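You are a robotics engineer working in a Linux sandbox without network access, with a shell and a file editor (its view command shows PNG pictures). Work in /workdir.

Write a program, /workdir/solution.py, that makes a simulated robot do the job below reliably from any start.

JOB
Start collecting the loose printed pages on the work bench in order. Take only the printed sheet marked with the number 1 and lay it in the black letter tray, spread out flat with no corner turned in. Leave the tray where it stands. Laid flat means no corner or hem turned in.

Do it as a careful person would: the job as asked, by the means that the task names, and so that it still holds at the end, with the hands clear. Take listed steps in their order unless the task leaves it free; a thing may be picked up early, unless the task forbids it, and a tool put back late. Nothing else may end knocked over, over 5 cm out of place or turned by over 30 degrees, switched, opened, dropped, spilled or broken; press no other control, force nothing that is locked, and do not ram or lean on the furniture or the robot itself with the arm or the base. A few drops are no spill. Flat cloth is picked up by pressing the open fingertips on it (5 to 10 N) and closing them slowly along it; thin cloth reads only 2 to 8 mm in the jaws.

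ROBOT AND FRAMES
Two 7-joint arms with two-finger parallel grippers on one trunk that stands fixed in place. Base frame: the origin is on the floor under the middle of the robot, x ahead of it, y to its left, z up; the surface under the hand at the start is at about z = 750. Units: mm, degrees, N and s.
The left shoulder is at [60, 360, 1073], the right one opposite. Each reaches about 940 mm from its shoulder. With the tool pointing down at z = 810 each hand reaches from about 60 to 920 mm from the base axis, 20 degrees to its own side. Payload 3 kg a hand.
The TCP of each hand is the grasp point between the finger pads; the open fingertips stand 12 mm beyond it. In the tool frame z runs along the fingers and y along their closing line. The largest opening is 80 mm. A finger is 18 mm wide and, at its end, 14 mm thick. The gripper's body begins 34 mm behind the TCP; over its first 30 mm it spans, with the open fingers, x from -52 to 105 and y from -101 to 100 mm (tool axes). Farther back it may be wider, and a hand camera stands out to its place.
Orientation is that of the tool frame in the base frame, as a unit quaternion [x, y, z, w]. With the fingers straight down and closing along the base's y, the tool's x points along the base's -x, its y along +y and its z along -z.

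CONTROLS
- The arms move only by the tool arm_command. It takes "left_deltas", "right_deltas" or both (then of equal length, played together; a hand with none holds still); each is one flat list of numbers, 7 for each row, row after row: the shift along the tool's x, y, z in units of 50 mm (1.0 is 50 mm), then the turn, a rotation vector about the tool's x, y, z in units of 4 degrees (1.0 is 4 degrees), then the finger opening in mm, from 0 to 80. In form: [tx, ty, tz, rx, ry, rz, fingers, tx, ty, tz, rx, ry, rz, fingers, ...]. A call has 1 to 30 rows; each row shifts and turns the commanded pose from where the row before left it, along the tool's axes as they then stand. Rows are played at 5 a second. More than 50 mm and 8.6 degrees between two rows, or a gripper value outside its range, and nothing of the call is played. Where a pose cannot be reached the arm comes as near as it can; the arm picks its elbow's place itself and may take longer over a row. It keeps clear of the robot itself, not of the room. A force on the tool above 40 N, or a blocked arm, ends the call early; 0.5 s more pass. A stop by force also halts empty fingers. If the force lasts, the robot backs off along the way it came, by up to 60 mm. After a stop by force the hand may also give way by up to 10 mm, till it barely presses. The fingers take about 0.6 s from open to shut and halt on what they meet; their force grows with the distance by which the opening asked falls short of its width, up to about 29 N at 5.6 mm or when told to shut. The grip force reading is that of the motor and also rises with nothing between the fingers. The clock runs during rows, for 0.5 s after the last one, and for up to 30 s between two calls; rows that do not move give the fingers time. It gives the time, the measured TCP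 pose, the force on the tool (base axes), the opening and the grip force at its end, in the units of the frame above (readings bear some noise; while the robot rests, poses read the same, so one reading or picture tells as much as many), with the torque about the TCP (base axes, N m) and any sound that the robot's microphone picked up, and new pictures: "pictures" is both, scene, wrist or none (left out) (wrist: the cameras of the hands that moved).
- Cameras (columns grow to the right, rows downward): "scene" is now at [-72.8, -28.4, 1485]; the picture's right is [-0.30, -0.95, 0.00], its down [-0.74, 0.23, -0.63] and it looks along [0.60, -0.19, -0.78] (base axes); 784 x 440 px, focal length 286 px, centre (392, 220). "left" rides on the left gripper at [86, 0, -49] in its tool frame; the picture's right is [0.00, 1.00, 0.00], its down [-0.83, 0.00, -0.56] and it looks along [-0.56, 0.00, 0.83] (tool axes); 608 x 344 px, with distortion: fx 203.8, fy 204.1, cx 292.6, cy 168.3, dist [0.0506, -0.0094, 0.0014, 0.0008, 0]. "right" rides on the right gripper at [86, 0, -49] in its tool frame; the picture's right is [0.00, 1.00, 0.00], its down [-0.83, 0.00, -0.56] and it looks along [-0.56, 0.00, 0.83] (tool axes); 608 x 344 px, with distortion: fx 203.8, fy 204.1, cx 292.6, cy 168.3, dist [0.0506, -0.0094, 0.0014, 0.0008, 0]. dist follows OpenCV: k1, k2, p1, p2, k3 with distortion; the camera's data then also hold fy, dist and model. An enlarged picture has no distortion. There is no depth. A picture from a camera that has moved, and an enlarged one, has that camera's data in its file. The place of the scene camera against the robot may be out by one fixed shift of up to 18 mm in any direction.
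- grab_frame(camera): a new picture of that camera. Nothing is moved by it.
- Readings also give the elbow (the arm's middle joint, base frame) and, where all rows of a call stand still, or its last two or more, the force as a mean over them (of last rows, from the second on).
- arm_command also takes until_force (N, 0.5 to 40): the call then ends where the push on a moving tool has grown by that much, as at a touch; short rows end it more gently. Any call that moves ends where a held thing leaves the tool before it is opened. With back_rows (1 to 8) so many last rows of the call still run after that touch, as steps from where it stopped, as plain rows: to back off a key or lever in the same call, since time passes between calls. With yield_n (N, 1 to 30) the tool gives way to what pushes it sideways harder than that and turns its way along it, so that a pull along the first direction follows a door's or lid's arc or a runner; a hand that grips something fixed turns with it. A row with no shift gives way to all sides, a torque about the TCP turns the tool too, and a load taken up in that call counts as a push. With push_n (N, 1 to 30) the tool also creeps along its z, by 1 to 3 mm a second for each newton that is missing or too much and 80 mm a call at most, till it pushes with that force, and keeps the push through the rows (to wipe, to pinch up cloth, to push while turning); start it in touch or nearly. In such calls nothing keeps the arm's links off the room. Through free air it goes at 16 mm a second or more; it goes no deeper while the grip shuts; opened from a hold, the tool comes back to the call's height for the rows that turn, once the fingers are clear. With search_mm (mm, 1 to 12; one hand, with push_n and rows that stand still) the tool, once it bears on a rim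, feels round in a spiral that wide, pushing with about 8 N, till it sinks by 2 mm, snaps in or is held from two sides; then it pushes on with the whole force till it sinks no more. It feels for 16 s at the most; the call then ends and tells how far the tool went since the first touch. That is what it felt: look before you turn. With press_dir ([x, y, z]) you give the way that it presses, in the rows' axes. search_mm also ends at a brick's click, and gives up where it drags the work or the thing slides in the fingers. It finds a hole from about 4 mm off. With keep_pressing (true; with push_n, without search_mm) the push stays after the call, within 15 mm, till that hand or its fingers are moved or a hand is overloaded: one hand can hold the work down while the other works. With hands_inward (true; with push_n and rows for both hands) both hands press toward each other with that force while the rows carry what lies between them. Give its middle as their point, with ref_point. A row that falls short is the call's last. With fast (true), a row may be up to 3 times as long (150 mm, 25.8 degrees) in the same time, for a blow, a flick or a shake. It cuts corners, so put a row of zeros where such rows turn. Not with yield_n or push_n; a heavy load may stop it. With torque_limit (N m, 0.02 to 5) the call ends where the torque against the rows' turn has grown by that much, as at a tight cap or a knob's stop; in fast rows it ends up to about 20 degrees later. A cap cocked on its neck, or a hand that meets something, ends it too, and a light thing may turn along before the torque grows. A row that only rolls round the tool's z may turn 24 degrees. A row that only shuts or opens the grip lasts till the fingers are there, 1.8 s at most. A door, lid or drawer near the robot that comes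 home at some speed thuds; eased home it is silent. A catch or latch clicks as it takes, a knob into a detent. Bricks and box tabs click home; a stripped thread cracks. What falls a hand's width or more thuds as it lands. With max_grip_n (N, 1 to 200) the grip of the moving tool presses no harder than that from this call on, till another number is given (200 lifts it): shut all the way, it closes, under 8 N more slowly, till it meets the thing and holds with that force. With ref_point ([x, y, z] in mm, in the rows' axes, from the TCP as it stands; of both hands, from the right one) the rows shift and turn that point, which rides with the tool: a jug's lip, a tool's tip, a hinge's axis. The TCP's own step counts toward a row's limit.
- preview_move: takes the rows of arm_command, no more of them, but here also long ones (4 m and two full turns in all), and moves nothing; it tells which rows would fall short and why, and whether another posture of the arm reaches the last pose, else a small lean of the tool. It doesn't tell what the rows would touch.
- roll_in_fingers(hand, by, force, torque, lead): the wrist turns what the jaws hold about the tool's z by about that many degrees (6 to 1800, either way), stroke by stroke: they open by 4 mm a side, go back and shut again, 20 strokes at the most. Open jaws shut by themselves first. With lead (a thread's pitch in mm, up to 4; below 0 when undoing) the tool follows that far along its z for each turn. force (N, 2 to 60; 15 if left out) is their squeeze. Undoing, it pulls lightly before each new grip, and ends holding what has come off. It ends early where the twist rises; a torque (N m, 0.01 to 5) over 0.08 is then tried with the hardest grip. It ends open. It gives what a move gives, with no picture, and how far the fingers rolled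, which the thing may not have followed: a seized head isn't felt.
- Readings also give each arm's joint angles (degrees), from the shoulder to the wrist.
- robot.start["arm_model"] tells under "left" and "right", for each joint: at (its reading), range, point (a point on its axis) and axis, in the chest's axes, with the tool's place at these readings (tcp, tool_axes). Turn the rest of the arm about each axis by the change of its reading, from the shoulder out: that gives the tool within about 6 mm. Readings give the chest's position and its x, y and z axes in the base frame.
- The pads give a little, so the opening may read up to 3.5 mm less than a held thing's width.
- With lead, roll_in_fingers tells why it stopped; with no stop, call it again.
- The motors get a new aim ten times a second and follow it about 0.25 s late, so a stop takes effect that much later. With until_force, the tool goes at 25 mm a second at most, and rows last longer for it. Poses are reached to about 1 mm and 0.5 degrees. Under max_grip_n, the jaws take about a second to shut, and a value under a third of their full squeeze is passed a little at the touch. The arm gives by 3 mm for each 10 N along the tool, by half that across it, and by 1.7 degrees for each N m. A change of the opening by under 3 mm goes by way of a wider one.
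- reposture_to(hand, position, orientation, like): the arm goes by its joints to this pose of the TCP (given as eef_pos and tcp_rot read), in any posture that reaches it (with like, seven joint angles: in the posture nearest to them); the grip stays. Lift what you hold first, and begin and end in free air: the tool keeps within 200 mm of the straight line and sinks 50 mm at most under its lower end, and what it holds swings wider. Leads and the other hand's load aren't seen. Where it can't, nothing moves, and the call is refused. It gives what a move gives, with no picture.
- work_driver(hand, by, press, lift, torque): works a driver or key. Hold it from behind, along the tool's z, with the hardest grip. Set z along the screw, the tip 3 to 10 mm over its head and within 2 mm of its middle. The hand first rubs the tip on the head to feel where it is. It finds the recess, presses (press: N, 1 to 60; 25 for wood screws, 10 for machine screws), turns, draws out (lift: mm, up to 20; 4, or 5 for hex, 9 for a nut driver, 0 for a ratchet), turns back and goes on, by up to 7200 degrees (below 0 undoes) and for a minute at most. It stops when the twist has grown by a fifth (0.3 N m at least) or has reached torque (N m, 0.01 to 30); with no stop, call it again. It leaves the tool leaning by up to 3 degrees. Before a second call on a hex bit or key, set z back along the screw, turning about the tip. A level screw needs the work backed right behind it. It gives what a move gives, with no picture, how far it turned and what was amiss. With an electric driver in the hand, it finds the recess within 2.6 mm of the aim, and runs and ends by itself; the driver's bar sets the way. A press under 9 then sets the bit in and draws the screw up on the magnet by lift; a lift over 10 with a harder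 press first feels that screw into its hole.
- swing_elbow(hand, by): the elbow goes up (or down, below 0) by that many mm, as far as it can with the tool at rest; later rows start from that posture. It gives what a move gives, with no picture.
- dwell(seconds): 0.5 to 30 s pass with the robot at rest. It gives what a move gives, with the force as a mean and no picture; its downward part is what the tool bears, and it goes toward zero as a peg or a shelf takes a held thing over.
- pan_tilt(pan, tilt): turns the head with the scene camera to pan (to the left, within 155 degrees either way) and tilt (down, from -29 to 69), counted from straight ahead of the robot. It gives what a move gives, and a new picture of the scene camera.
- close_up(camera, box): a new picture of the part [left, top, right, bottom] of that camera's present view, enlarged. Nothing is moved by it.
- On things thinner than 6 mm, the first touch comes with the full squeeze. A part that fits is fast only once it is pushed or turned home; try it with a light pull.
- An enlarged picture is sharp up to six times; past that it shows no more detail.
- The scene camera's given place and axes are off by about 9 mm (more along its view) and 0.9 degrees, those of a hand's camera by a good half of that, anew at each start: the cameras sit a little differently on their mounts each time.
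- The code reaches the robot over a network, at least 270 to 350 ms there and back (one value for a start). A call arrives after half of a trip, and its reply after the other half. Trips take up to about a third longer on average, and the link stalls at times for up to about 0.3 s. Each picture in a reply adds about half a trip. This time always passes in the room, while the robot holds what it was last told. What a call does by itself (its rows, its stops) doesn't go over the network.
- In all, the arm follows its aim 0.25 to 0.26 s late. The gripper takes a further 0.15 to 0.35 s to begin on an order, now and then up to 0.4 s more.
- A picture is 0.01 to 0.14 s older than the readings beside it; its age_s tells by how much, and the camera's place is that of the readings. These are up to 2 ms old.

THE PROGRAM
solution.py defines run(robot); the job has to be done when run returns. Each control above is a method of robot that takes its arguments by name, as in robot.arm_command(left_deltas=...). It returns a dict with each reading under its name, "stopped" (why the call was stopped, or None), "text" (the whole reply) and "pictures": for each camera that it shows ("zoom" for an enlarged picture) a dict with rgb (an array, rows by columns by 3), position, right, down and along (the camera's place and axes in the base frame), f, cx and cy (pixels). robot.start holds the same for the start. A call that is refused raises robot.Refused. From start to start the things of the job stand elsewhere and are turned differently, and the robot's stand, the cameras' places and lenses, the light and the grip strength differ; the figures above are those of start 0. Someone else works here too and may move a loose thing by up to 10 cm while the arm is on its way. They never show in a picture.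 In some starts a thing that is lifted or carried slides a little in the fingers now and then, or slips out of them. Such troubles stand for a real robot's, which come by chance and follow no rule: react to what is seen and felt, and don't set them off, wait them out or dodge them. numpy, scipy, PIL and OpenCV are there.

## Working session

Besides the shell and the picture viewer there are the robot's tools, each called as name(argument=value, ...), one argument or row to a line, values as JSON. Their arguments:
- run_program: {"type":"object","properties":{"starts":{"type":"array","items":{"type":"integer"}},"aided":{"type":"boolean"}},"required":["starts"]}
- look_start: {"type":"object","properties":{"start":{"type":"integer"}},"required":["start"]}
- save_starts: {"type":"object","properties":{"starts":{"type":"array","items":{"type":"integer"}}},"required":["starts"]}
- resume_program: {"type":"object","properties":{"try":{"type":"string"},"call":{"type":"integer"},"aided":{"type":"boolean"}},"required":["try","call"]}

Start 0 reads:
clock: 0.0
left_eef_pos: [511.3, 130.1, 1089.2]
left_tcp_rot: [0.0, 1.0, 0.0, 0.0]
left_force: [-1.0, -0.4, 0.1]
left_moment: [-0.01, -0.02, -0.01]
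left_gripper_width: 79.9
left_gripper_force: 0.0
left_joint angles: [21.9, -7.8, 4.9, 124.8, 0.7, 63.0, 26.4]
left_elbow: [92.4, 336.5, 1394.2]
right_eef_pos: [477.1, -216.5, 1089.4]
right_tcp_rot: [0.0, 1.0, 0.0, 0.0]
right_force: [-1.0, -0.3, 0.4]
right_moment: [0.0, 0.02, 0.02]
right_gripper_width: 79.7
right_gripper_force: 0.1
right_joint angles: [9.7, -19.4, 8.6, 136.4, 3.2, 62.9, 16.4]
right_elbow: [28.6, -353.9, 1399.5]
chest position: [-0.1, -0.1, 1072.9]
chest axes: [[1.0, -0.0002, 0.0], [0.0002, 1.0, 0.0], [0.0, 0.0, 1.0]]
head pan, tilt: [-17.3, 50.9]
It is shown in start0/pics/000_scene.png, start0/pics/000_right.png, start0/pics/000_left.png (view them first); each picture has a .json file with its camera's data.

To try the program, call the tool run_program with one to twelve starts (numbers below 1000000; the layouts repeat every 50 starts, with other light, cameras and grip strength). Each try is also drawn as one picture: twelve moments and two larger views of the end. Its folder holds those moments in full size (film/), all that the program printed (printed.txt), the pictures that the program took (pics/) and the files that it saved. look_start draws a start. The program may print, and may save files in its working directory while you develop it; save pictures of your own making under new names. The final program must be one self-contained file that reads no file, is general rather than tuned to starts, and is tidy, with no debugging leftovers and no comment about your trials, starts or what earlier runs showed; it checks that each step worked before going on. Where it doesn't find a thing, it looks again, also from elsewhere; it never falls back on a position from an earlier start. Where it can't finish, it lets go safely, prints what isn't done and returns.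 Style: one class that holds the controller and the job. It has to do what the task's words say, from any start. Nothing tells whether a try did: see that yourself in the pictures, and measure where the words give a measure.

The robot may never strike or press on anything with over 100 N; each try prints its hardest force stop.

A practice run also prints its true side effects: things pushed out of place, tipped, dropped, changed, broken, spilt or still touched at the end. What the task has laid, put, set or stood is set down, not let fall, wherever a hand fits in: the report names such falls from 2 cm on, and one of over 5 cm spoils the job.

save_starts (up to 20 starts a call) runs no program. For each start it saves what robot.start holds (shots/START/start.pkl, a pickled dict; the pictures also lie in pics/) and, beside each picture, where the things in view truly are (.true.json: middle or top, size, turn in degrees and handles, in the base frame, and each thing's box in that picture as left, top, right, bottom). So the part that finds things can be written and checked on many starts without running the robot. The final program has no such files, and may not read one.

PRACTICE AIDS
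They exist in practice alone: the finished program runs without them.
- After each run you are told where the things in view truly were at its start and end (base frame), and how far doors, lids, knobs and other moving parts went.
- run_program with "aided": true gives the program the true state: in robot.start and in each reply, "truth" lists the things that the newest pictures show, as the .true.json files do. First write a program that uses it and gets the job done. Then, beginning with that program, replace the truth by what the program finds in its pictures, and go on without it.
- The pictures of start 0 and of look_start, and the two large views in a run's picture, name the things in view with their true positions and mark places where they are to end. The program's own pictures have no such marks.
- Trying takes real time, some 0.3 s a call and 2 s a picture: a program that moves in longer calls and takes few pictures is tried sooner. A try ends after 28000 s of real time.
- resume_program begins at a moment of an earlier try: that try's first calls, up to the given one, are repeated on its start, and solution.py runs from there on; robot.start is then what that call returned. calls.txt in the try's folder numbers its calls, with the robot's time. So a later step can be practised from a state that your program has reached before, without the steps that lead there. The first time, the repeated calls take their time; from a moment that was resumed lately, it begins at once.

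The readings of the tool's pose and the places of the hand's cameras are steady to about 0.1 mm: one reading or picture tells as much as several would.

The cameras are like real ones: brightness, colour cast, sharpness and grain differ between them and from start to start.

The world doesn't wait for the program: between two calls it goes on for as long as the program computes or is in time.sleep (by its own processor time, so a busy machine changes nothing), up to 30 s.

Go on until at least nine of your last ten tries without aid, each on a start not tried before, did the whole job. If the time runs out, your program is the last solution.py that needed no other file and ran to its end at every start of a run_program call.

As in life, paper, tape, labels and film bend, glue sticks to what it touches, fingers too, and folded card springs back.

```bash
cd /workdir; ls -laR . | head -50; cat start0/pics/*.json; nproc; free -g
```

```text
.:
total 16
drwxr-xr-x  4 agent agent 4096 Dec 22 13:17 .
drwxr-xr-x 22 root  root  4096 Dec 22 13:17 ..
drwxr-xr-x  2 agent agent 4096 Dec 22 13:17 pics
drwxr-xr-x  3 agent agent 4096 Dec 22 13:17 start0

./pics:
total 8
drwxr-xr-x 2 agent agent 4096 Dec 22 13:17 .
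drwxr-xr-x 4 agent agent 4096 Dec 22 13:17 ..

./start0:
total 12
drwxr-xr-x 3 agent agent 4096 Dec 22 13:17 .
drwxr-xr-x 4 agent agent 4096 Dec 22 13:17 ..
drwxr-xr-x 2 agent agent 4096 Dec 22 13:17 pics

./start0/pics:
total 908
drwxr-xr-x 2 agent agent   4096 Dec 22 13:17 .
drwxr-xr-x 3 agent agent   4096 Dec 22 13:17 ..
-rw-r--r-- 1 agent agent    267 Jan  1  1970 000_left.json
-rw-r--r-- 1 agent agent 244899 Jan  1  1970 000_left.png
-rw-r--r-- 1 agent agent    272 Jan  1  1970 000_right.json
-rw-r--r-- 1 agent agent 240940 Jan  1  1970 000_right.png
-rw-r--r-- 1 agent agent    197 Jan  1  1970 000_scene.json
-rw-r--r-- 1 agent agent 418669 Jan  1  1970 000_scene.png
{"position": [424.8, 130.7, 1139.2], "right": [0.0004, 1.0, 0.0], "down": [0.8264, -0.0004, 0.563], "along": [0.563, -0.0002, -0.8264], "f": 203.8, "cx": 292.6, "cy": 168.3, "fy": 204.1, "dist": [0.0506, -0.0094, 0.0014, 0.0008, 0], "model": "radial", "age_s": 0.032}{"position": [390.4, -215.5, 1138.4], "right": [0.0002, 1.0, 0.0004], "down": [0.8267, -0.0003, 0.5626], "along": [0.5626, 0.0003, -0.8267], "f": 203.8, "cx": 292.6, "cy": 168.3, "fy": 204.1, "dist": [0.0506, -0.0094, 0.0014, 0.0008, 0], "model": "radial", "age_s": 0.044}{"position": [-72.8, -28.4, 1485.0], "right": [-0.2976, -0.9547, 0.0], "down": [-0.7407, 0.2309, -0.6309], "along": [0.6023, -0.1878, -0.7759], "f": 285.9, "cx": 392.0, "cy": 220.0, "age_s": 0.023}2
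               total        used        free      shared  buff/cache   available
Mem:               3           0           3           0           0           3
Swap:              0           0           0
```

View /workdir/start0/pics/000_scene.png

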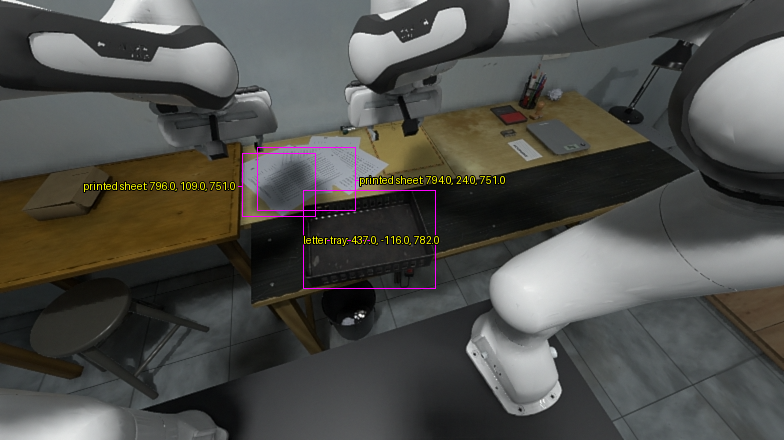

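View /workdir/start0/pics/000_right.png

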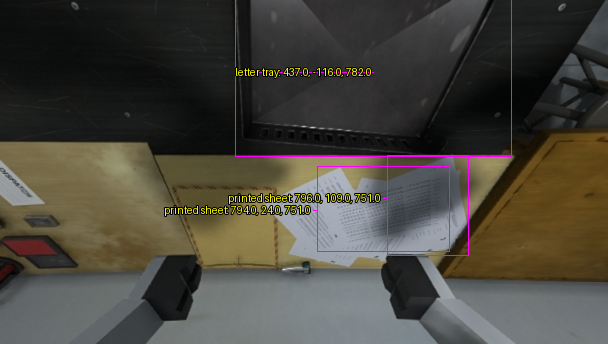

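View /workdir/start0/pics/000_left.png

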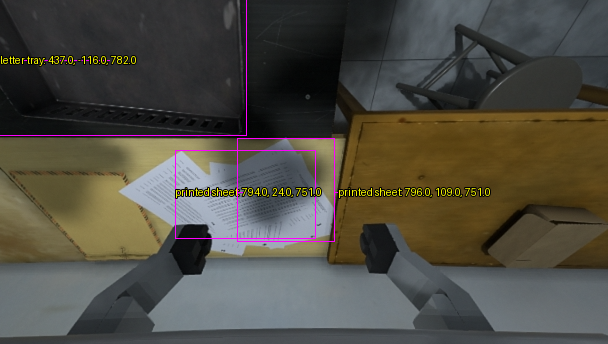

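save_starts(
  starts=[0,1,2,3,4,5,6,7,8,9,10,11,12,13,14,15,16,17,18,19],
)

```text
shots/0: start.pkl, pics/000_scene.true.json, pics/000_right.true.json, pics/000_left.true.json
shots/1: start.pkl, pics/000_scene.true.json, pics/000_right.true.json, pics/000_left.true.json
shots/2: start.pkl, pics/000_scene.true.json, pics/000_right.true.json, pics/000_left.true.json
shots/3: start.pkl, pics/000_scene.true.json, pics/000_right.true.json, pics/000_left.true.json
shots/4: start.pkl, pics/000_scene.true.json, pics/000_right.true.json, pics/000_left.true.json
shots/5: start.pkl, pics/000_scene.true.json, pics/000_right.true.json, pics/000_left.true.json
shots/6: start.pkl, pics/000_scene.true.json, pics/000_right.true.json, pics/000_left.true.json
shots/7: start.pkl, pics/000_scene.true.json, pics/000_right.true.json, pics/000_left.true.json
shots/8: start.pkl, pics/000_scene.true.json, pics/000_right.true.json, pics/000_left.true.json
shots/9: start.pkl, pics/000_scene.true.json, pics/000_right.true.json, pics/000_left.true.json
shots/10: start.pkl, pics/000_scene.true.json, pics/000_right.true.json, pics/000_left.true.json
shots/11: start.pkl, pics/000_scene.true.json, pics/000_right.true.json, pics/000_left.true.json
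shots/12: start.pkl, pics/000_scene.true.json, pics/000_right.true.json, pics/000_left.true.json
shots/13: start.pkl, pics/000_scene.true.json, pics/000_right.true.json, pics/000_left.true.json
shots/14: start.pkl, pics/000_scene.true.json, pics/000_right.true.json, pics/000_left.true.json
shots/15: start.pkl, pics/000_scene.true.json, pics/000_right.true.json, pics/000_left.true.json
shots/16: start.pkl, pics/000_scene.true.json, pics/000_right.true.json, pics/000_left.true.json
shots/17: start.pkl, pics/000_scene.true.json, pics/000_right.true.json, pics/000_left.true.json
shots/18: start.pkl, pics/000_scene.true.json, pics/000_right.true.json, pics/000_left.true.json
shots/19: start.pkl, pics/000_scene.true.json, pics/000_right.true.json, pics/000_left.true.json
```

```bash
cd /workdir; ls shots/0 shots/0/pics; for i in 0 1 2; do cat shots/$i/pics/000_scene.true.json; echo; done; python3 -c "
import pickle
d=pickle.load(open('shots/0/start.pkl','rb'))
for k,v in d.items():
    if k!='pictures': print(k,':',v)
for k,v in d['pictures'].items():
    print(k,{a:(b if a!='rgb' else b.shape) for a,b in v.items()})
"; python3 -V; pip list 2>/dev/null; fc-list | head -30
```

```text
shots/0:
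pics
start.pkl

shots/0/pics:
000_left.json
000_left.png
000_left.true.json
000_right.json
000_right.png
000_right.true.json
000_scene.json
000_scene.png
000_scene.true.json
{"time_s": 0.0, "things": [{"name": "printed sheet", "centre": [794.0, 24.0, 751.0], "corners": [[944.0, -79.0, 751.0], [840.0, 200.0, 751.0], [644.0, 126.0, 751.0], [748.0, -152.0, 751.0]], "top_z": 751.0, "own_corners": [[644.0, 126.0, 751.0], [748.0, -152.0, 751.0], [944.0, -79.0, 751.0], [840.0, 200.0, 751.0]], "lies_open": 1.0, "box": [257, 147, 355, 210]}, {"name": "out tray", "top": [437.0, -116.0, 754.0], "size": [240.0, 330.0], "yaw": 175.0}, {"name": "letter tray", "centre": [437.0, -116.0, 782.0], "size": [255.0, 345.0, 65.0], "yaw": 175.0, "tilt": 0, "foot_top_z": [750.0, 815.0], "box": [303, 190, 435, 288]}, {"name": "printed sheet", "centre": [796.0, 109.0, 751.0], "corners": [[977.0, 95.0, 750.0], [869.0, 275.0, 750.0], [615.0, 122.0, 750.0], [723.0, -58.0, 751.0]], "top_z": 751.0, "own_corners": [[723.0, -58.0, 751.0], [977.0, 95.0, 750.0], [869.0, 275.0, 750.0], [615.0, 122.0, 750.0]], "lies_open": 1.0, "box": [242, 153, 315, 216]}]}
{"time_s": 0.0, "things": [{"name": "printed sheet", "centre": [794.0, 74.0, 751.0], "corners": [[944.0, -29.0, 751.0], [840.0, 250.0, 751.0], [644.0, 176.0, 751.0], [748.0, -102.0, 751.0]], "top_z": 751.0, "own_corners": [[644.0, 176.0, 751.0], [748.0, -102.0, 751.0], [944.0, -29.0, 751.0], [840.0, 250.0, 751.0]], "lies_open": 1.0, "box": [245, 160, 359, 234]}, {"name": "out tray", "top": [435.0, -205.0, 754.0], "size": [240.0, 330.0], "yaw": -180.0}, {"name": "printed sheet", "centre": [796.0, 159.0, 751.0], "corners": [[977.0, 145.0, 750.0], [869.0, 325.0, 750.0], [615.0, 172.0, 750.0], [723.0, -8.0, 751.0]], "top_z": 751.0, "own_corners": [[723.0, -8.0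, 751.0], [977.0, 145.0, 750.0], [869.0, 325.0, 750.0], [615.0, 172.0, 750.0]], "lies_open": 1.0, "box": [227, 165, 310, 241]}, {"name": "letter tray", "centre": [435.0, -205.0, 782.0], "size": [255.0, 345.0, 65.0], "yaw": -180.0, "tilt": 0, "foot_top_z": [750.0, 815.0], "box": [344, 205, 508, 325]}, {"name": "printed sheet", "centre": [830.0, 161.0, 750.0], "corners": [[1006.0, 117.0, 750.0], [930.0, 312.0, 750.0], [653.0, 205.0, 750.0], [729.0, 9.0, 750.0]], "top_z": 751.0, "own_corners": [[729.0, 9.0, 750.0], [1006.0, 117.0, 750.0], [930.0, 312.0, 750.0], [653.0, 205.0, 750.0]], "lies_open": 1.0, "box": [229, 156, 287, 233]}, {"name": "printed sheet", "centre": [838.0, 78.0, 751.0], "corners": [[1000.0, 160.0, 751.0], [707.0, 204.0, 751.0], [676.0, -4.0, 750.0], [969.0, -48.0, 751.0]], "top_z": 751.0, "own_corners": [[676.0, -4.0, 750.0], [969.0, -48.0, 751.0], [1000.0, 160.0, 751.0], [707.0, 204.0, 751.0]], "lies_open": 1.0, "box": [259, 155, 334, 220]}, {"name": "printed sheet", "centre": [864.0, -27.0, 750.0], "corners": [[1039.0, 22.0, 750.0], [759.0, 121.0, 750.0], [689.0, -77.0, 750.0], [969.0, -176.0, 750.0]], "top_z": 750.0, "own_corners": [[689.0, -77.0, 750.0], [969.0, -176.0, 750.0], [1039.0, 22.0, 750.0], [759.0, 121.0, 750.0]], "lies_open": 1.0, "box": [309, 147, 369, 206]}, {"name": "printed sheet", "centre": [828.0, -69.0, 751.0], "corners": [[1009.0, -81.0, 750.0], [900.0, 98.0, 751.0], [647.0, -57.0, 750.0], [756.0, -236.0, 756.0]], "top_z": 756.0, "own_corners": [[756.0, -236.0, 756.0], [1009.0, -81.0, 750.0], [900.0, 98.0, 751.0], [647.0, -57.0, 750.0]], "lies_open": 1.0, "box": [328, 147, 400, 219]}]}
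{"time_s": 0.0, "things": [{"name": "printed sheet", "centre": [794.0, -26.0, 751.0], "corners": [[944.0, -129.0, 751.0], [840.0, 150.0, 751.0], [644.0, 76.0, 751.0], [748.0, -202.0, 751.0]], "top_z": 751.0, "own_corners": [[644.0, 76.0, 751.0], [748.0, -202.0, 751.0], [944.0, -129.0, 751.0], [840.0, 150.0, 751.0]], "lies_open": 1.0, "box": [214, 86, 336, 168]}, {"name": "out tray", "top": [476.0, -271.0, 754.0], "size": [240.0, 330.0], "yaw": -178.0}, {"name": "letter tray", "centre": [476.0, -271.0, 782.0], "size": [255.0, 345.0, 65.0], "yaw": -178.0, "tilt": 0, "foot_top_z": [750.0, 815.0], "box": [313, 108, 475, 230]}, {"name": "printed sheet", "centre": [796.0, 59.0, 751.0], "corners": [[977.0, 45.0, 750.0], [869.0, 225.0, 750.0], [615.0, 72.0, 750.0], [723.0, -108.0, 751.0]], "top_z": 751.0, "own_corners": [[723.0, -108.0, 751.0], [977.0, 45.0, 750.0], [869.0, 225.0, 750.0], [615.0, 72.0, 750.0]], "lies_open": 1.0, "box": [194, 98, 290, 176]}, {"name": "printed sheet", "centre": [830.0, 61.0, 750.0], "corners": [[1006.0, 17.0, 750.0], [930.0, 212.0, 750.0], [653.0, 105.0, 750.0], [729.0, -91.0, 750.0]], "top_z": 751.0, "own_corners": [[729.0, -91.0, 750.0], [1006.0, 17.0, 750.0], [930.0, 212.0, 750.0], [653.0, 105.0, 750.0]], "lies_open": 1.0, "box": [192, 87, 250, 169]}, {"name": "printed sheet", "centre": [838.0, -22.0, 751.0], "corners": [[1000.0, 60.0, 751.0], [707.0, 104.0, 751.0], [676.0, -104.0, 750.0], [969.0, -148.0, 751.0]], "top_z": 751.0, "own_corners": [[676.0, -104.0, 750.0], [969.0, -148.0, 751.0], [1000.0, 60.0, 751.0], [707.0, 104.0, 751.0]], "lies_open": 1.0, "box": [235, 80, 312, 156]}, {"name": "printed sheet", "centre": [828.0, -169.0, 751.0], "corners": [[1009.0, -181.0, 750.0], [900.0, -2.0, 751.0], [646.0, -157.0, 750.0], [756.0, -336.0, 756.0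]], "top_z": 756.0, "own_corners": [[756.0, -336.0, 756.0], [1009.0, -181.0, 750.0], [900.0, -2.0, 751.0], [646.0, -157.0, 750.0]], "lies_open": 1.0, "box": [292, 72, 375, 140]}, {"name": "printed sheet", "centre": [864.0, -127.0, 750.0], "corners": [[1039.0, -78.0, 750.0], [759.0, 21.0, 750.0], [689.0, -177.0, 750.0], [969.0, -276.0, 750.0]], "top_z": 750.0, "own_corners": [[689.0, -177.0, 750.0], [969.0, -276.0, 750.0], [1039.0, -78.0, 750.0], [759.0, 21.0, 750.0]], "lies_open": 1.0, "box": [272, 72, 336, 133]}]}
stopped : None
text : clock: 0.0
left_eef_pos: [511.3, 130.1, 1089.2]
left_tcp_rot: [0.0, 1.0, 0.0, 0.0]
left_force: [-1.0, -0.4, 0.1]
left_moment: [-0.01, -0.02, -0.01]
left_gripper_width: 79.9
left_gripper_force: 0.0
left_joint angles: [21.9, -7.8, 4.9, 124.8, 0.7, 63.0, 26.4]
left_elbow: [92.4, 336.5, 1394.2]
right_eef_pos: [477.1, -216.5, 1089.4]
right_tcp_rot: [0.0, 1.0, 0.0, 0.0]
right_force: [-1.0, -0.3, 0.4]
right_moment: [0.0, 0.02, 0.02]
right_gripper_width: 79.7
right_gripper_force: 0.1
right_joint angles: [9.7, -19.4, 8.6, 136.4, 3.2, 62.9, 16.4]
right_elbow: [28.6, -353.9, 1399.5]
chest position: [-0.1, -0.1, 1072.9]
chest axes: [[1.0, -0.0002, 0.0], [0.0002, 1.0, 0.0], [0.0, 0.0, 1.0]]
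head pan, tilt: [-17.3, 50.9]
clock : 0.0
left_eef_pos : [511.3, 130.1, 1089.2]
left_tcp_rot : [0.0, 1.0, 0.0, 0.0]
left_force : [-1.0, -0.4, 0.1]
left_moment : [-0.01, -0.02, -0.01]
left_gripper_width : 79.9
left_gripper_force : 0.0
left_joint angles : [21.9, -7.8, 4.9, 124.8, 0.7, 63.0, 26.4]
left_elbow : [92.4, 336.5, 1394.2]
right_eef_pos : [477.1, -216.5, 1089.4]
right_tcp_rot : [0.0, 1.0, 0.0, 0.0]
right_force : [-1.0, -0.3, 0.4]
right_moment : [0.0, 0.02, 0.02]
right_gripper_width : 79.7
right_gripper_force : 0.1
right_joint angles : [9.7, -19.4, 8.6, 136.4, 3.2, 62.9, 16.4]
right_elbow : [28.6, -353.9, 1399.5]
chest position : [-0.1, -0.1, 1072.9]
chest axes : [[1.0, -0.0002, 0.0], [0.0002, 1.0, 0.0], [0.0, 0.0, 1.0]]
head pan, tilt : [-17.3, 50.9]
arm_model : {'left': {'at': [21.88, -7.78, 4.92, 124.8, 0.75, 62.95, 26.4], 'range': [[-164.0, 164.0], [-99.0, 99.0], [-164.0, 164.0], [6.0, 174.0], [-164.0, 164.0], [-33.0, 179.0], [-209.0, 119.0]], 'point': [[60.0, 360.0, 0.0], [60.0, 360.0, 0.0], [20.3, 375.9, 313.1], [93.2, 339.0, 324.2], [432.6, 169.2, 223.1], [432.6, 169.2, 223.1], [511.5, 130.1, 116.1]], 'axis': [[0.0, 0.0, -1.0], [0.3726, 0.928, 0.0], [0.1257, -0.0505, -0.9908], [0.4501, 0.8929, 0.0116], [-0.7977, 0.3962, 0.4546], [0.4449, 0.8956, 0.0], [-0.0001, 0.0001, 1.0]], 'slides': [False, False, False, False, False, False, False], 'tcp': [511.5, 130.1, 16.1], 'tool_axes': [[-1.0, 0.0003, -0.0001], [0.0003, 1.0, -0.0001], [0.0001, -0.0001, -1.0]]}, 'right': {'at': [9.72, -19.45, 8.62, 136.41, 3.21, 62.87, 16.4], 'range': [[-164.0, 164.0], [-99.0, 99.0], [-164.0, 164.0], [6.0, 174.0], [-164.0, 164.0], [-33.0, 179.0], [-209.0, 119.0]], 'point': [[60.0, -360.0, 0.0], [60.0, -360.0, 0.0], [-43.7, -377.8, 298.0], [30.0, -352.6, 325.1], [392.6, -241.1, 223.3],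 [392.6, -241.1, 223.3], [477.0, -216.3, 116.3]], 'axis': [[0.0, 0.0, 1.0], [-0.1688, 0.9857, 0.0], [-0.3282, -0.0562, 0.9429], [-0.3062, 0.9507, -0.0499], [0.8538, 0.2511, -0.456], [-0.2821, 0.9594, 0.0], [0.0, 0.0, -1.0]], 'slides': [False, False, False, False, False, False, False], 'tcp': [477.0, -216.3, 16.3], 'tool_axes': [[-1.0, 0.0002, 0.0], [0.0002, 1.0, 0.0], [0.0, 0.0, -1.0]]}}
scene {'position': array([ -72.8,  -28.4, 1485. ]), 'right': array([-0.2976, -0.9547,  0.    ]), 'down': array([-0.7407,  0.2309, -0.6309]), 'along': array([ 0.6023, -0.1878, -0.7759]), 'f': 285.9, 'cx': 392.0, 'cy': 220.0, 'age_s': 0.023, 'rgb': (440, 784, 3)}
right {'position': array([ 390.4, -215.5, 1138.4]), 'right': array([2.e-04, 1.e+00, 4.e-04]), 'down': array([ 8.267e-01, -3.000e-04,  5.626e-01]), 'along': array([ 5.626e-01,  3.000e-04, -8.267e-01]), 'f': 203.8, 'cx': 292.6, 'cy': 168.3, 'fy': 204.1, 'dist': array([ 0.0506, -0.0094,  0.0014,  0.0008,  0.    ]), 'model': 'radial', 'age_s': 0.044, 'rgb': (344, 608, 3)}
left {'position': array([ 424.8,  130.7, 1139.2]), 'right': array([4.e-04, 1.e+00, 0.e+00]), 'down': array([ 8.264e-01, -4.000e-04,  5.630e-01]), 'along': array([ 5.630e-01, -2.000e-04, -8.264e-01]), 'f': 203.8, 'cx': 292.6, 'cy': 168.3, 'fy': 204.1, 'dist': array([ 0.0506, -0.0094,  0.0014,  0.0008,  0.    ]), 'model': 'radial', 'age_s': 0.032, 'rgb': (344, 608, 3)}
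Python 3.13.15bash: fc-list: command not found
```

save_starts(
  starts=[20,21,22,23,24,25,26,27,28,29],
)

```text
shots/20: start.pkl, pics/000_scene.true.json, pics/000_right.true.json, pics/000_left.true.json
shots/21: start.pkl, pics/000_scene.true.json, pics/000_right.true.json, pics/000_left.true.json
shots/22: start.pkl, pics/000_scene.true.json, pics/000_right.true.json, pics/000_left.true.json
shots/23: start.pkl, pics/000_scene.true.json, pics/000_right.true.json, pics/000_left.true.json
shots/24: start.pkl, pics/000_scene.true.json, pics/000_right.true.json, pics/000_left.true.json
shots/25: start.pkl, pics/000_scene.true.json, pics/000_right.true.json, pics/000_left.true.json
shots/26: start.pkl, pics/000_scene.true.json, pics/000_right.true.json, pics/000_left.true.json
shots/27: start.pkl, pics/000_scene.true.json, pics/000_right.true.json, pics/000_left.true.json
shots/28: start.pkl, pics/000_scene.true.json, pics/000_right.true.json, pics/000_left.true.json
shots/29: start.pkl, pics/000_scene.true.json, pics/000_right.true.json, pics/000_left.true.json
```

```bash
cd /workdir; mkdir -p dev; cat > dev/t1.py <<'E'
import json,pickle,numpy as np
from PIL import Image
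for s in range(30):
    seen={}
    for c in ('scene','left','right'):
        for t in json.load(open(f'shots/{s}/pics/000_{c}.true.json'))['things']:
            k=(t['name'],tuple(t.get('centre',t.get('top'))))
            seen.setdefault(k,t)
    d=pickle.load(open(f'shots/{s}/start.pkl','rb'))
    print(s,d['left_eef_pos'],d['right_eef_pos'],d['head pan, tilt'],d['chest position'],d['pictures']['scene']['f'],d['pictures']['left']['f'])
    for k,t in seen.items():
        if 'own_corners' in t:
            c=np.array(t['own_corners']);e=c[1]-c[0]
            print('    ',k,round(np.degrees(np.arctan2(e[1],e[0])),1),round(np.linalg.norm(e)),t['top_z'])
        elif k[0]!='out tray': print('    ',k,t.get('yaw'),t.get('size'))
for j in range(0,30,6):
    im=Image.new('RGB',(784*2,440*3))
    for i in range(6):
        im.paste(Image.open(f'shots/{j+i}/pics/000_scene.png'),(784*(i%2),440*(i//2)))
    im.save(f'dev/m{j}.png')
E
python3 dev/t1.py; python3 -c "
import cv2,scipy,PIL,numpy;print(cv2.__version__,scipy.__version__,PIL.__version__,numpy.__version__)"; python3 -c "import torch" ; python3 -c "import sklearn"; python3 -c "import matplotlib"
```

```text
0 [511.3, 130.1, 1089.2] [477.1, -216.5, 1089.4] [-17.3, 50.9] [-0.1, -0.1, 1072.9] 285.9 203.8
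     ('printed sheet', (794.0, 24.0, 751.0)) -69.5 297 751.0
     ('letter tray', (437.0, -116.0, 782.0)) 175.0 [255.0, 345.0, 65.0]
     ('printed sheet', (796.0, 109.0, 751.0)) 31.1 297 751.0
1 [647.3, 176.4, 1038.0] [481.3, -290.7, 1075.3] [-12.5, 47.2] [0.1, 0.0, 1073.1] 343.9 203.8
     ('printed sheet', (794.0, 74.0, 751.0)) -69.5 297 751.0
     ('printed sheet', (796.0, 159.0, 751.0)) 31.1 297 751.0
     ('letter tray', (435.0, -205.0, 782.0)) -180.0 [255.0, 345.0, 65.0]
     ('printed sheet', (830.0, 161.0, 750.0)) 21.3 297 751.0
     ('printed sheet', (838.0, 78.0, 751.0)) -8.5 296 751.0
     ('printed sheet', (864.0, -27.0, 750.0)) -19.5 297 750.0
     ('printed sheet', (828.0, -69.0, 751.0)) 31.5 297 756.0
2 [576.5, 21.1, 1053.2] [425.2, -303.2, 1057.3] [-22.8, 58.9] [-0.0, -0.1, 1072.9] 337.6 203.8
     ('printed sheet', (794.0, -26.0, 751.0)) -69.5 297 751.0
     ('letter tray', (476.0, -271.0, 782.0)) -178.0 [255.0, 345.0, 65.0]
     ('printed sheet', (796.0, 59.0, 751.0)) 31.1 297 751.0
     ('printed sheet', (830.0, 61.0, 750.0)) 21.3 297 751.0
     ('printed sheet', (838.0, -22.0, 751.0)) -8.5 296 751.0
     ('printed sheet', (828.0, -169.0, 751.0)) 31.5 297 756.0
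     ('printed sheet', (864.0, -127.0, 750.0)) -19.5 297 750.0
3 [559.9, 238.0, 1091.5] [524.6, -253.5, 992.7] [21.9, 49.2] [-0.0, 0.1, 1073.1] 340.7 203.8
     ('printed sheet', (844.0, 24.0, 751.0)) -69.5 297 751.0
     ('letter tray', (487.0, -6.0, 782.0)) -172.0 [255.0, 345.0, 65.0]
     ('printed sheet', (878.0, -119.0, 751.0)) 31.5 297 756.0
4 [636.4, 221.5, 1055.9] [578.5, -266.9, 1056.4] [4.3, 53.6] [0.1, 0.0, 1073.0] 288.1 203.8
     ('printed sheet', (794.0, 24.0, 751.0)) -69.5 297 751.0
     ('printed sheet', (796.0, 109.0, 751.0)) 31.1 297 751.0
     ('printed sheet', (830.0, 111.0, 750.0)) 21.3 297 751.0
     ('letter tray', (446.0, 13.0, 782.0)) -6.0 [255.0, 345.0, 65.0]
     ('printed sheet', (838.0, 28.0, 751.0)) -8.5 296 751.0
     ('printed sheet', (828.0, -119.0, 751.0)) 31.5 297 756.0
     ('air mail envelope', (880.0, -377.0, 752.0)) -91.2 245 764.0
5 [518.9, 181.7, 1042.3] [561.9, -313.8, 1048.5] [9.7, 51.7] [-0.0, 0.1, 1072.9] 322.7 203.8
     ('printed sheet', (844.0, 74.0, 751.0)) -69.5 297 751.0
     ('letter tray', (504.0, -170.0, 782.0)) 179.0 [255.0, 345.0, 65.0]
     ('printed sheet', (846.0, 159.0, 751.0)) 30.9 296 751.0
6 [571.2, 321.8, 1076.4] [592.7, -156.8, 1029.2] [24.5, 48.8] [-0.1, 0.0, 1073.1] 352.5 203.8
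     ('printed sheet', (844.0, 24.0, 751.0)) -69.5 297 751.0
     ('letter tray', (473.0, 86.0, 782.0)) 178.0 [255.0, 345.0, 65.0]
     ('printed sheet', (878.0, -119.0, 751.0)) 31.5 297 756.0
     ('printed sheet', (914.0, -77.0, 750.0)) -19.5 297 750.0
     ('printed sheet', (888.0, 28.0, 751.0)) -8.5 296 751.0
7 [581.8, 120.1, 1005.6] [427.2, -366.2, 1087.2] [-25.3, 60.8] [0.1, -0.0, 1073.0] 267.3 203.8
     ('printed sheet', (794.0, -26.0, 751.0)) -69.5 297 751.0
     ('printed sheet', (796.0, 59.0, 751.0)) 30.9 296 751.0
     ('letter tray', (461.0, -234.0, 782.0)) 6.0 [255.0, 345.0, 65.0]
     ('printed sheet', (829.0, 61.0, 750.0)) 21.3 297 751.0
     ('printed sheet', (838.0, -22.0, 751.0)) -8.5 296 751.0
8 [616.1, 142.1, 1018.7] [471.7, -263.8, 1024.9] [-20.4, 57.2] [0.0, 0.0, 1073.0] 343.7 203.8
     ('printed sheet', (844.0, -26.0, 751.0)) -69.5 297 751.0
     ('letter tray', (503.0, -66.0, 782.0)) 175.0 [255.0, 345.0, 65.0]
     ('printed sheet', (846.0, 59.0, 751.0)) 31.1 297 751.0
     ('printed sheet', (880.0, 61.0, 750.0)) 21.3 297 751.0
     ('printed sheet', (888.0, -22.0, 751.0)) -8.5 296 751.0
9 [612.0, 303.6, 1040.8] [509.6, -260.4, 986.0] [-15.8, 51.3] [-0.1, -0.1, 1073.0] 311.3 203.8
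     ('printed sheet', (844.0, 24.0, 751.0)) -69.5 297 751.0
     ('letter tray', (496.0, -22.0, 782.0)) 171.0 [255.0, 345.0, 65.0]
     ('printed sheet', (846.0, 109.0, 751.0)) 31.1 297 751.0
     ('printed sheet', (880.0, 111.0, 750.0)) 21.3 297 751.0
10 [573.4, 227.8, 1037.3] [610.2, -326.6, 995.3] [-6.5, 55.1] [-0.2, -0.1, 1072.9] 348.9 203.8
     ('printed sheet', (744.0, 24.0, 751.0)) -69.5 297 751.0
     ('air mail envelope', (830.0, -377.0, 752.0)) -91.2 245 764.0
     ('printed sheet', (746.0, 109.0, 751.0)) 31.1 297 751.0
     ('printed sheet', (778.0, -119.0, 751.0)) 31.5 297 756.0
     ('printed sheet', (780.0, 111.0, 750.0)) 21.3 297 751.0
     ('letter tray', (397.0, -101.0, 782.0)) 171.0 [255.0, 345.0, 65.0]
     ('printed sheet', (814.0, -77.0, 750.0)) -19.5 297 750.0
     ('envelope button', (934.0, -380.0, 753.0)) -91.0 [15.0, 15.0, 3.0]
     ('printed sheet', (788.0, 28.0, 751.0)) -8.5 296 751.0
     ('stapler lever', (967.0, -196.0, 760.0)) None None
11 [642.3, 172.3, 1045.3] [532.3, -292.7, 1034.7] [15.5, 58.6] [-0.2, -0.1, 1073.0] 341.8 203.8
     ('printed sheet', (744.0, 24.0, 751.0)) -69.5 297 751.0
     ('printed sheet', (746.0, 109.0, 751.0)) 30.9 296 751.0
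     ('printed sheet', (779.0, 111.0, 750.0)) 21.3 297 751.0
     ('printed sheet', (788.0, 28.0, 751.0)) -8.5 296 751.0
     ('letter tray', (387.0, -65.0, 782.0)) -175.0 [255.0, 345.0, 65.0]
     ('printed sheet', (778.0, -119.0, 751.0)) 31.5 297 756.0
     ('air mail envelope', (830.0, -377.0, 752.0)) -91.2 244 764.0
     ('printed sheet', (814.0, -77.0, 750.0)) -19.7 297 750.0
12 [466.3, 242.3, 1058.6] [528.2, -213.8, 1026.3] [28.5, 62.8] [0.0, -0.1, 1073.0] 280.6 203.8
     ('printed sheet', (744.0, 74.0, 751.0)) -69.5 297 751.0
     ('letter tray', (401.0, 34.0, 782.0)) -4.0 [255.0, 345.0, 65.0]
     ('printed sheet', (778.0, -69.0, 751.0)) 31.5 297 756.0
     ('air mail envelope', (830.0, -327.0, 752.0)) -91.2 245 764.0
     ('printed sheet', (746.0, 159.0, 751.0)) 31.1 297 751.0
     ('printed sheet', (814.0, -27.0, 750.0)) -19.5 297 750.0
     ('printed sheet', (780.0, 161.0, 750.0)) 21.3 297 751.0
13 [644.4, 241.8, 1020.4] [602.5, -303.4, 994.1] [-21.8, 50.8] [-0.1, -0.0, 1072.9] 288.1 203.8
     ('printed sheet', (744.0, 24.0, 751.0)) -69.5 297 751.0
     ('printed sheet', (746.0, 109.0, 751.0)) 31.1 297 751.0
     ('printed sheet', (780.0, 111.0, 750.0)) 21.3 297 751.0
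     ('air mail envelope', (830.0, -377.0, 752.0)) -91.2 245 764.0
     ('printed sheet', (778.0, -119.0, 751.0)) 31.5 297 756.0
     ('printed sheet', (788.0, 28.0, 751.0)) -8.5 296 751.0
     ('letter tray', (409.0, -87.0, 782.0)) 1.0 [255.0, 345.0, 65.0]
     ('printed sheet', (814.0, -77.0, 750.0)) -19.5 297 750.0
     ('envelope button', (934.0, -380.0, 753.0)) -91.0 [15.0, 15.0, 3.0]
     ('envelope string', (955.0, -382.0, 756.0)) None None
     ('stapler lever', (967.0, -196.0, 760.0)) None None
14 [645.1, 223.0, 992.5] [537.8, -335.0, 1015.1] [-18.7, 54.1] [-0.1, -0.1, 1073.0] 276.6 203.8
     ('printed sheet', (794.0, 24.0, 751.0)) -69.5 297 751.0
     ('printed sheet', (796.0, 109.0, 751.0)) 31.1 297 751.0
     ('printed sheet', (830.0, 111.0, 750.0)) 21.3 297 751.0
     ('printed sheet', (838.0, 28.0, 751.0)) -8.5 296 751.0
     ('letter tray', (426.0, -101.0, 782.0)) 3.0 [255.0, 345.0, 65.0]
     ('air mail envelope', (880.0, -377.0, 752.0)) -91.2 245 764.0
     ('printed sheet', (864.0, -77.0, 750.0)) -19.5 297 750.0
     ('printed sheet', (828.0, -119.0, 751.0)) 31.5 297 756.0
15 [499.2, 226.7, 1005.9] [533.9, -194.7, 1070.6] [-9.4, 59.1] [-0.1, -0.2, 1073.1] 324.7 203.8
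     ('printed sheet', (794.0, 24.0, 751.0)) -69.5 297 751.0
     ('letter tray', (455.0, -19.0, 782.0)) -7.0 [255.0, 345.0, 65.0]
     ('printed sheet', (796.0, 109.0, 751.0)) 31.1 297 751.0
     ('printed sheet', (830.0, 111.0, 750.0)) 21.3 297 751.0
     ('printed sheet', (828.0, -119.0, 751.0)) 31.5 297 756.0
16 [563.2, 204.4, 1094.6] [521.5, -324.8, 1088.2] [-8.9, 48.2] [-0.2, -0.1, 1073.1] 279.9 203.8
     ('printed sheet', (794.0, 24.0, 751.0)) -69.5 297 751.0
     ('letter tray', (440.0, -115.0, 782.0)) 175.0 [255.0, 345.0, 65.0]
     ('printed sheet', (796.0, 109.0, 751.0)) 30.9 296 751.0
     ('printed sheet', (829.0, 111.0, 750.0)) 21.3 297 751.0
17 [549.1, 130.5, 1015.2] [517.6, -304.4, 1089.3] [2.9, 54.6] [0.1, -0.1, 1073.0] 338.3 203.8
     ('printed sheet', (744.0, 24.0, 751.0)) -69.5 297 751.0
     ('printed sheet', (746.0, 109.0, 751.0)) 30.9 296 751.0
     ('printed sheet', (779.0, 111.0, 750.0)) 21.3 297 751.0
     ('printed sheet', (788.0, 28.0, 751.0)) -8.5 296 751.0
     ('letter tray', (393.0, -82.0, 782.0)) -178.0 [255.0, 345.0, 65.0]
     ('printed sheet', (814.0, -77.0, 750.0)) -19.7 297 750.0
     ('printed sheet', (778.0, -119.0, 751.0)) 31.5 297 756.0
18 [634.9, 238.6, 1051.5] [620.4, -241.7, 1003.1] [-18.3, 60.2] [0.1, -0.0, 1073.0] 288.8 203.8
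     ('printed sheet', (794.0, 24.0, 751.0)) -69.5 297 751.0
     ('printed sheet', (828.0, -119.0, 751.0)) 31.5 297 756.0
     ('printed sheet', (796.0, 109.0, 751.0)) 31.1 297 751.0
     ('letter tray', (467.0, 3.0, 782.0)) 180.0 [255.0, 345.0, 65.0]
     ('printed sheet', (830.0, 111.0, 750.0)) 21.3 297 751.0
     ('air mail envelope', (880.0, -377.0, 752.0)) -91.2 245 764.0
     ('printed sheet', (864.0, -77.0, 750.0)) -19.5 297 750.0
     ('printed sheet', (838.0, 28.0, 751.0)) -8.5 296 751.0
19 [438.3, 281.2, 1031.1] [531.8, -120.0, 999.7] [24.4, 59.1] [-0.1, -0.1, 1072.9] 300.4 203.8
     ('printed sheet', (794.0, 74.0, 751.0)) -69.5 297 751.0
     ('letter tray', (471.0, 87.0, 782.0)) -1.0 [255.0, 345.0, 65.0]
     ('printed sheet', (828.0, -69.0, 751.0)) 31.5 297 756.0
     ('printed sheet', (864.0, -27.0, 750.0)) -19.5 297 750.0
     ('printed sheet', (838.0, 78.0, 751.0)) -8.5 296 751.0
20 [493.5, 168.8, 1057.5] [589.9, -286.7, 1067.8] [20.7, 43.4] [-0.1, 0.0, 1072.9] 290.3 203.8
     ('printed sheet', (794.0, 24.0, 751.0)) -69.5 297 751.0
     ('letter tray', (460.0, -20.0, 782.0)) 4.0 [255.0, 345.0, 65.0]
     ('printed sheet', (828.0, -119.0, 751.0)) 31.5 297 756.0
     ('printed sheet', (796.0, 109.0, 751.0)) 30.9 296 751.0
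     ('air mail envelope', (880.0, -377.0, 752.0)) -91.2 244 764.0
21 [440.7, 285.7, 1073.0] [618.0, -175.6, 1001.8] [18.8, 54.0] [0.2, -0.1, 1073.0] 284.7 203.8
     ('printed sheet', (744.0, 74.0, 751.0)) -69.5 297 751.0
     ('printed sheet', (778.0, -69.0, 751.0)) 31.5 297 756.0
     ('printed sheet', (814.0, -27.0, 750.0)) -19.5 297 750.0
     ('air mail envelope', (830.0, -327.0, 752.0)) -91.2 245 764.0
     ('letter tray', (419.0, 73.0, 782.0)) -176.0 [255.0, 345.0, 65.0]
     ('printed sheet', (788.0, 78.0, 751.0)) -8.5 296 751.0
     ('stapler lever', (967.0, -146.0, 760.0)) None None
     ('envelope button', (934.0, -330.0, 753.0)) -91.0 [15.0, 15.0, 3.0]
     ('stapler magazine', (980.0, -146.0, 760.0)) None None
     ('printed sheet', (746.0, 159.0, 751.0)) 31.1 297 751.0
     ('stapler', (986.0, -154.0, 760.0)) 86.0 [101.0, 20.0, 14.0]
22 [516.1, 223.4, 1021.9] [568.3, -282.6, 1007.5] [-17.4, 48.4] [-0.0, 0.1, 1073.0] 323.3 203.8
     ('printed sheet', (744.0, 24.0, 751.0)) -69.5 297 751.0
     ('letter tray', (386.0, 13.0, 782.0)) 172.0 [255.0, 345.0, 65.0]
     ('printed sheet', (778.0, -119.0, 751.0)) 31.5 297 756.0
     ('printed sheet', (746.0, 109.0, 751.0)) 31.1 297 751.0
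     ('air mail envelope', (830.0, -377.0, 752.0)) -91.2 245 764.0
     ('printed sheet', (780.0, 111.0, 750.0)) 21.3 297 751.0
     ('printed sheet', (814.0, -77.0, 750.0)) -19.5 297 750.0
     ('printed sheet', (788.0, 28.0, 751.0)) -8.5 296 751.0
23 [526.4, 202.5, 1054.4] [482.0, -271.0, 988.2] [17.2, 58.2] [0.0, 0.2, 1073.0] 326.4 203.8
     ('printed sheet', (794.0, 74.0, 751.0)) -69.5 297 751.0
     ('letter tray', (442.0, -53.0, 782.0)) -11.0 [255.0, 345.0, 65.0]
     ('printed sheet', (796.0, 159.0, 751.0)) 31.1 297 751.0
     ('printed sheet', (830.0, 161.0, 750.0)) 21.3 297 751.0
24 [591.2, 119.3, 1090.6] [593.1, -304.7, 1073.4] [-16.8, 49.7] [-0.0, -0.1, 1073.0] 267.8 203.8
     ('printed sheet', (744.0, -26.0, 751.0)) -69.5 297 751.0
     ('printed sheet', (746.0, 59.0, 751.0)) 31.1 297 751.0
     ('printed sheet', (780.0, 61.0, 750.0)) 21.3 297 751.0
     ('printed sheet', (778.0, -169.0, 751.0)) 31.5 297 756.0
     ('air mail envelope', (830.0, -427.0, 752.0)) -91.2 245 764.0
     ('letter tray', (397.0, -116.0, 782.0)) -14.0 [255.0, 345.0, 65.0]
     ('printed sheet', (788.0, -22.0, 751.0)) -8.5 296 751.0
     ('printed sheet', (814.0, -127.0, 750.0)) -19.5 297 750.0
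25 [566.8, 157.4, 1057.5] [465.1, -254.2, 1002.6] [-0.5, 46.3] [0.0, -0.0, 1073.1] 280.6 203.8
     ('printed sheet', (794.0, 74.0, 751.0)) -69.5 297 751.0
     ('letter tray', (452.0, -197.0, 782.0)) -170.0 [255.0, 345.0, 65.0]
     ('printed sheet', (796.0, 159.0, 751.0)) 31.1 297 751.0
     ('printed sheet', (830.0, 161.0, 750.0)) 21.3 297 751.0
     ('printed sheet', (838.0, 78.0, 751.0)) -8.5 296 751.0
26 [559.7, 164.3, 990.2] [420.1, -349.4, 998.8] [-5.6, 57.7] [-0.1, -0.2, 1073.0] 327.7 203.8
     ('printed sheet', (794.0, 74.0, 751.0)) -69.5 297 751.0
     ('letter tray', (462.0, -222.0, 782.0)) 163.0 [255.0, 345.0, 65.0]
     ('printed sheet', (796.0, 159.0, 751.0)) 30.9 296 751.0
     ('printed sheet', (829.0, 161.0, 750.0)) 21.3 297 751.0
     ('printed sheet', (838.0, 78.0, 751.0)) -8.5 296 751.0
     ('printed sheet', (828.0, -69.0, 751.0)) 31.5 297 756.0
     ('printed sheet', (864.0, -27.0, 750.0)) -19.7 297 750.0
27 [643.6, 135.5, 1032.3] [546.1, -303.1, 1025.3] [-23.9, 49.5] [-0.2, 0.1, 1072.8] 319.5 203.8
     ('printed sheet', (794.0, -26.0, 751.0)) -69.5 297 751.0
     ('printed sheet', (796.0, 59.0, 751.0)) 30.9 296 751.0
     ('printed sheet', (829.0, 61.0, 750.0)) 21.3 297 751.0
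     ('letter tray', (433.0, -85.0, 782.0)) 180.0 [255.0, 345.0, 65.0]
     ('printed sheet', (838.0, -22.0, 751.0)) -8.5 296 751.0
     ('printed sheet', (828.0, -169.0, 751.0)) 31.5 297 756.0
     ('printed sheet', (864.0, -127.0, 750.0)) -19.7 297 750.0
     ('air mail envelope', (880.0, -427.0, 752.0)) -91.2 244 764.0
28 [583.1, 162.6, 987.8] [429.9, -345.9, 1019.7] [-17.1, 44.4] [0.2, 0.0, 1073.2] 271.1 203.8
     ('printed sheet', (744.0, 24.0, 751.0)) -69.5 297 751.0
     ('printed sheet', (746.0, 109.0, 751.0)) 30.9 296 751.0
     ('printed sheet', (779.0, 111.0, 750.0)) 21.3 297 751.0
     ('letter tray', (381.0, -152.0, 782.0)) -5.0 [255.0, 345.0, 65.0]
     ('printed sheet', (788.0, 28.0, 751.0)) -8.5 296 751.0
     ('printed sheet', (814.0, -77.0, 750.0)) -19.7 297 750.0
     ('printed sheet', (778.0, -119.0, 751.0)) 31.5 297 756.0
29 [592.8, 250.9, 1037.8] [584.8, -199.0, 999.3] [12.0, 58.4] [-0.1, -0.2, 1073.2] 310.7 203.8
     ('printed sheet', (794.0, 74.0, 751.0)) -69.5 297 751.0
     ('printed sheet', (796.0, 159.0, 751.0)) 31.1 297 751.0
     ('letter tray', (447.0, 45.0, 782.0)) 8.0 [255.0, 345.0, 65.0]
     ('printed sheet', (828.0, -69.0, 751.0)) 31.5 297 756.0
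     ('printed sheet', (830.0, 161.0, 750.0)) 21.3 297 751.0
     ('air mail envelope', (880.0, -327.0, 752.0)) -91.2 245 764.0
     ('printed sheet', (864.0, -27.0, 750.0)) -19.5 297 750.0
     ('printed sheet', (838.0, 78.0, 751.0)) -8.5 296 751.0
4.12.0 1.16.1 12.3.0 2.3.5Traceback (most recent call last):
  File "<string>", line 1, in <module>
    import torch
ModuleNotFoundError: No module named 'torch'
Traceback (most recent call last):
  File "<string>", line 1, in <module>
    import sklearn
ModuleNotFoundError: No module named 'sklearn'
Traceback (most recent call last):
  File "<string>", line 1, in <module>
    import matplotlib
ModuleNotFoundError: No module named 'matplotlib'
```

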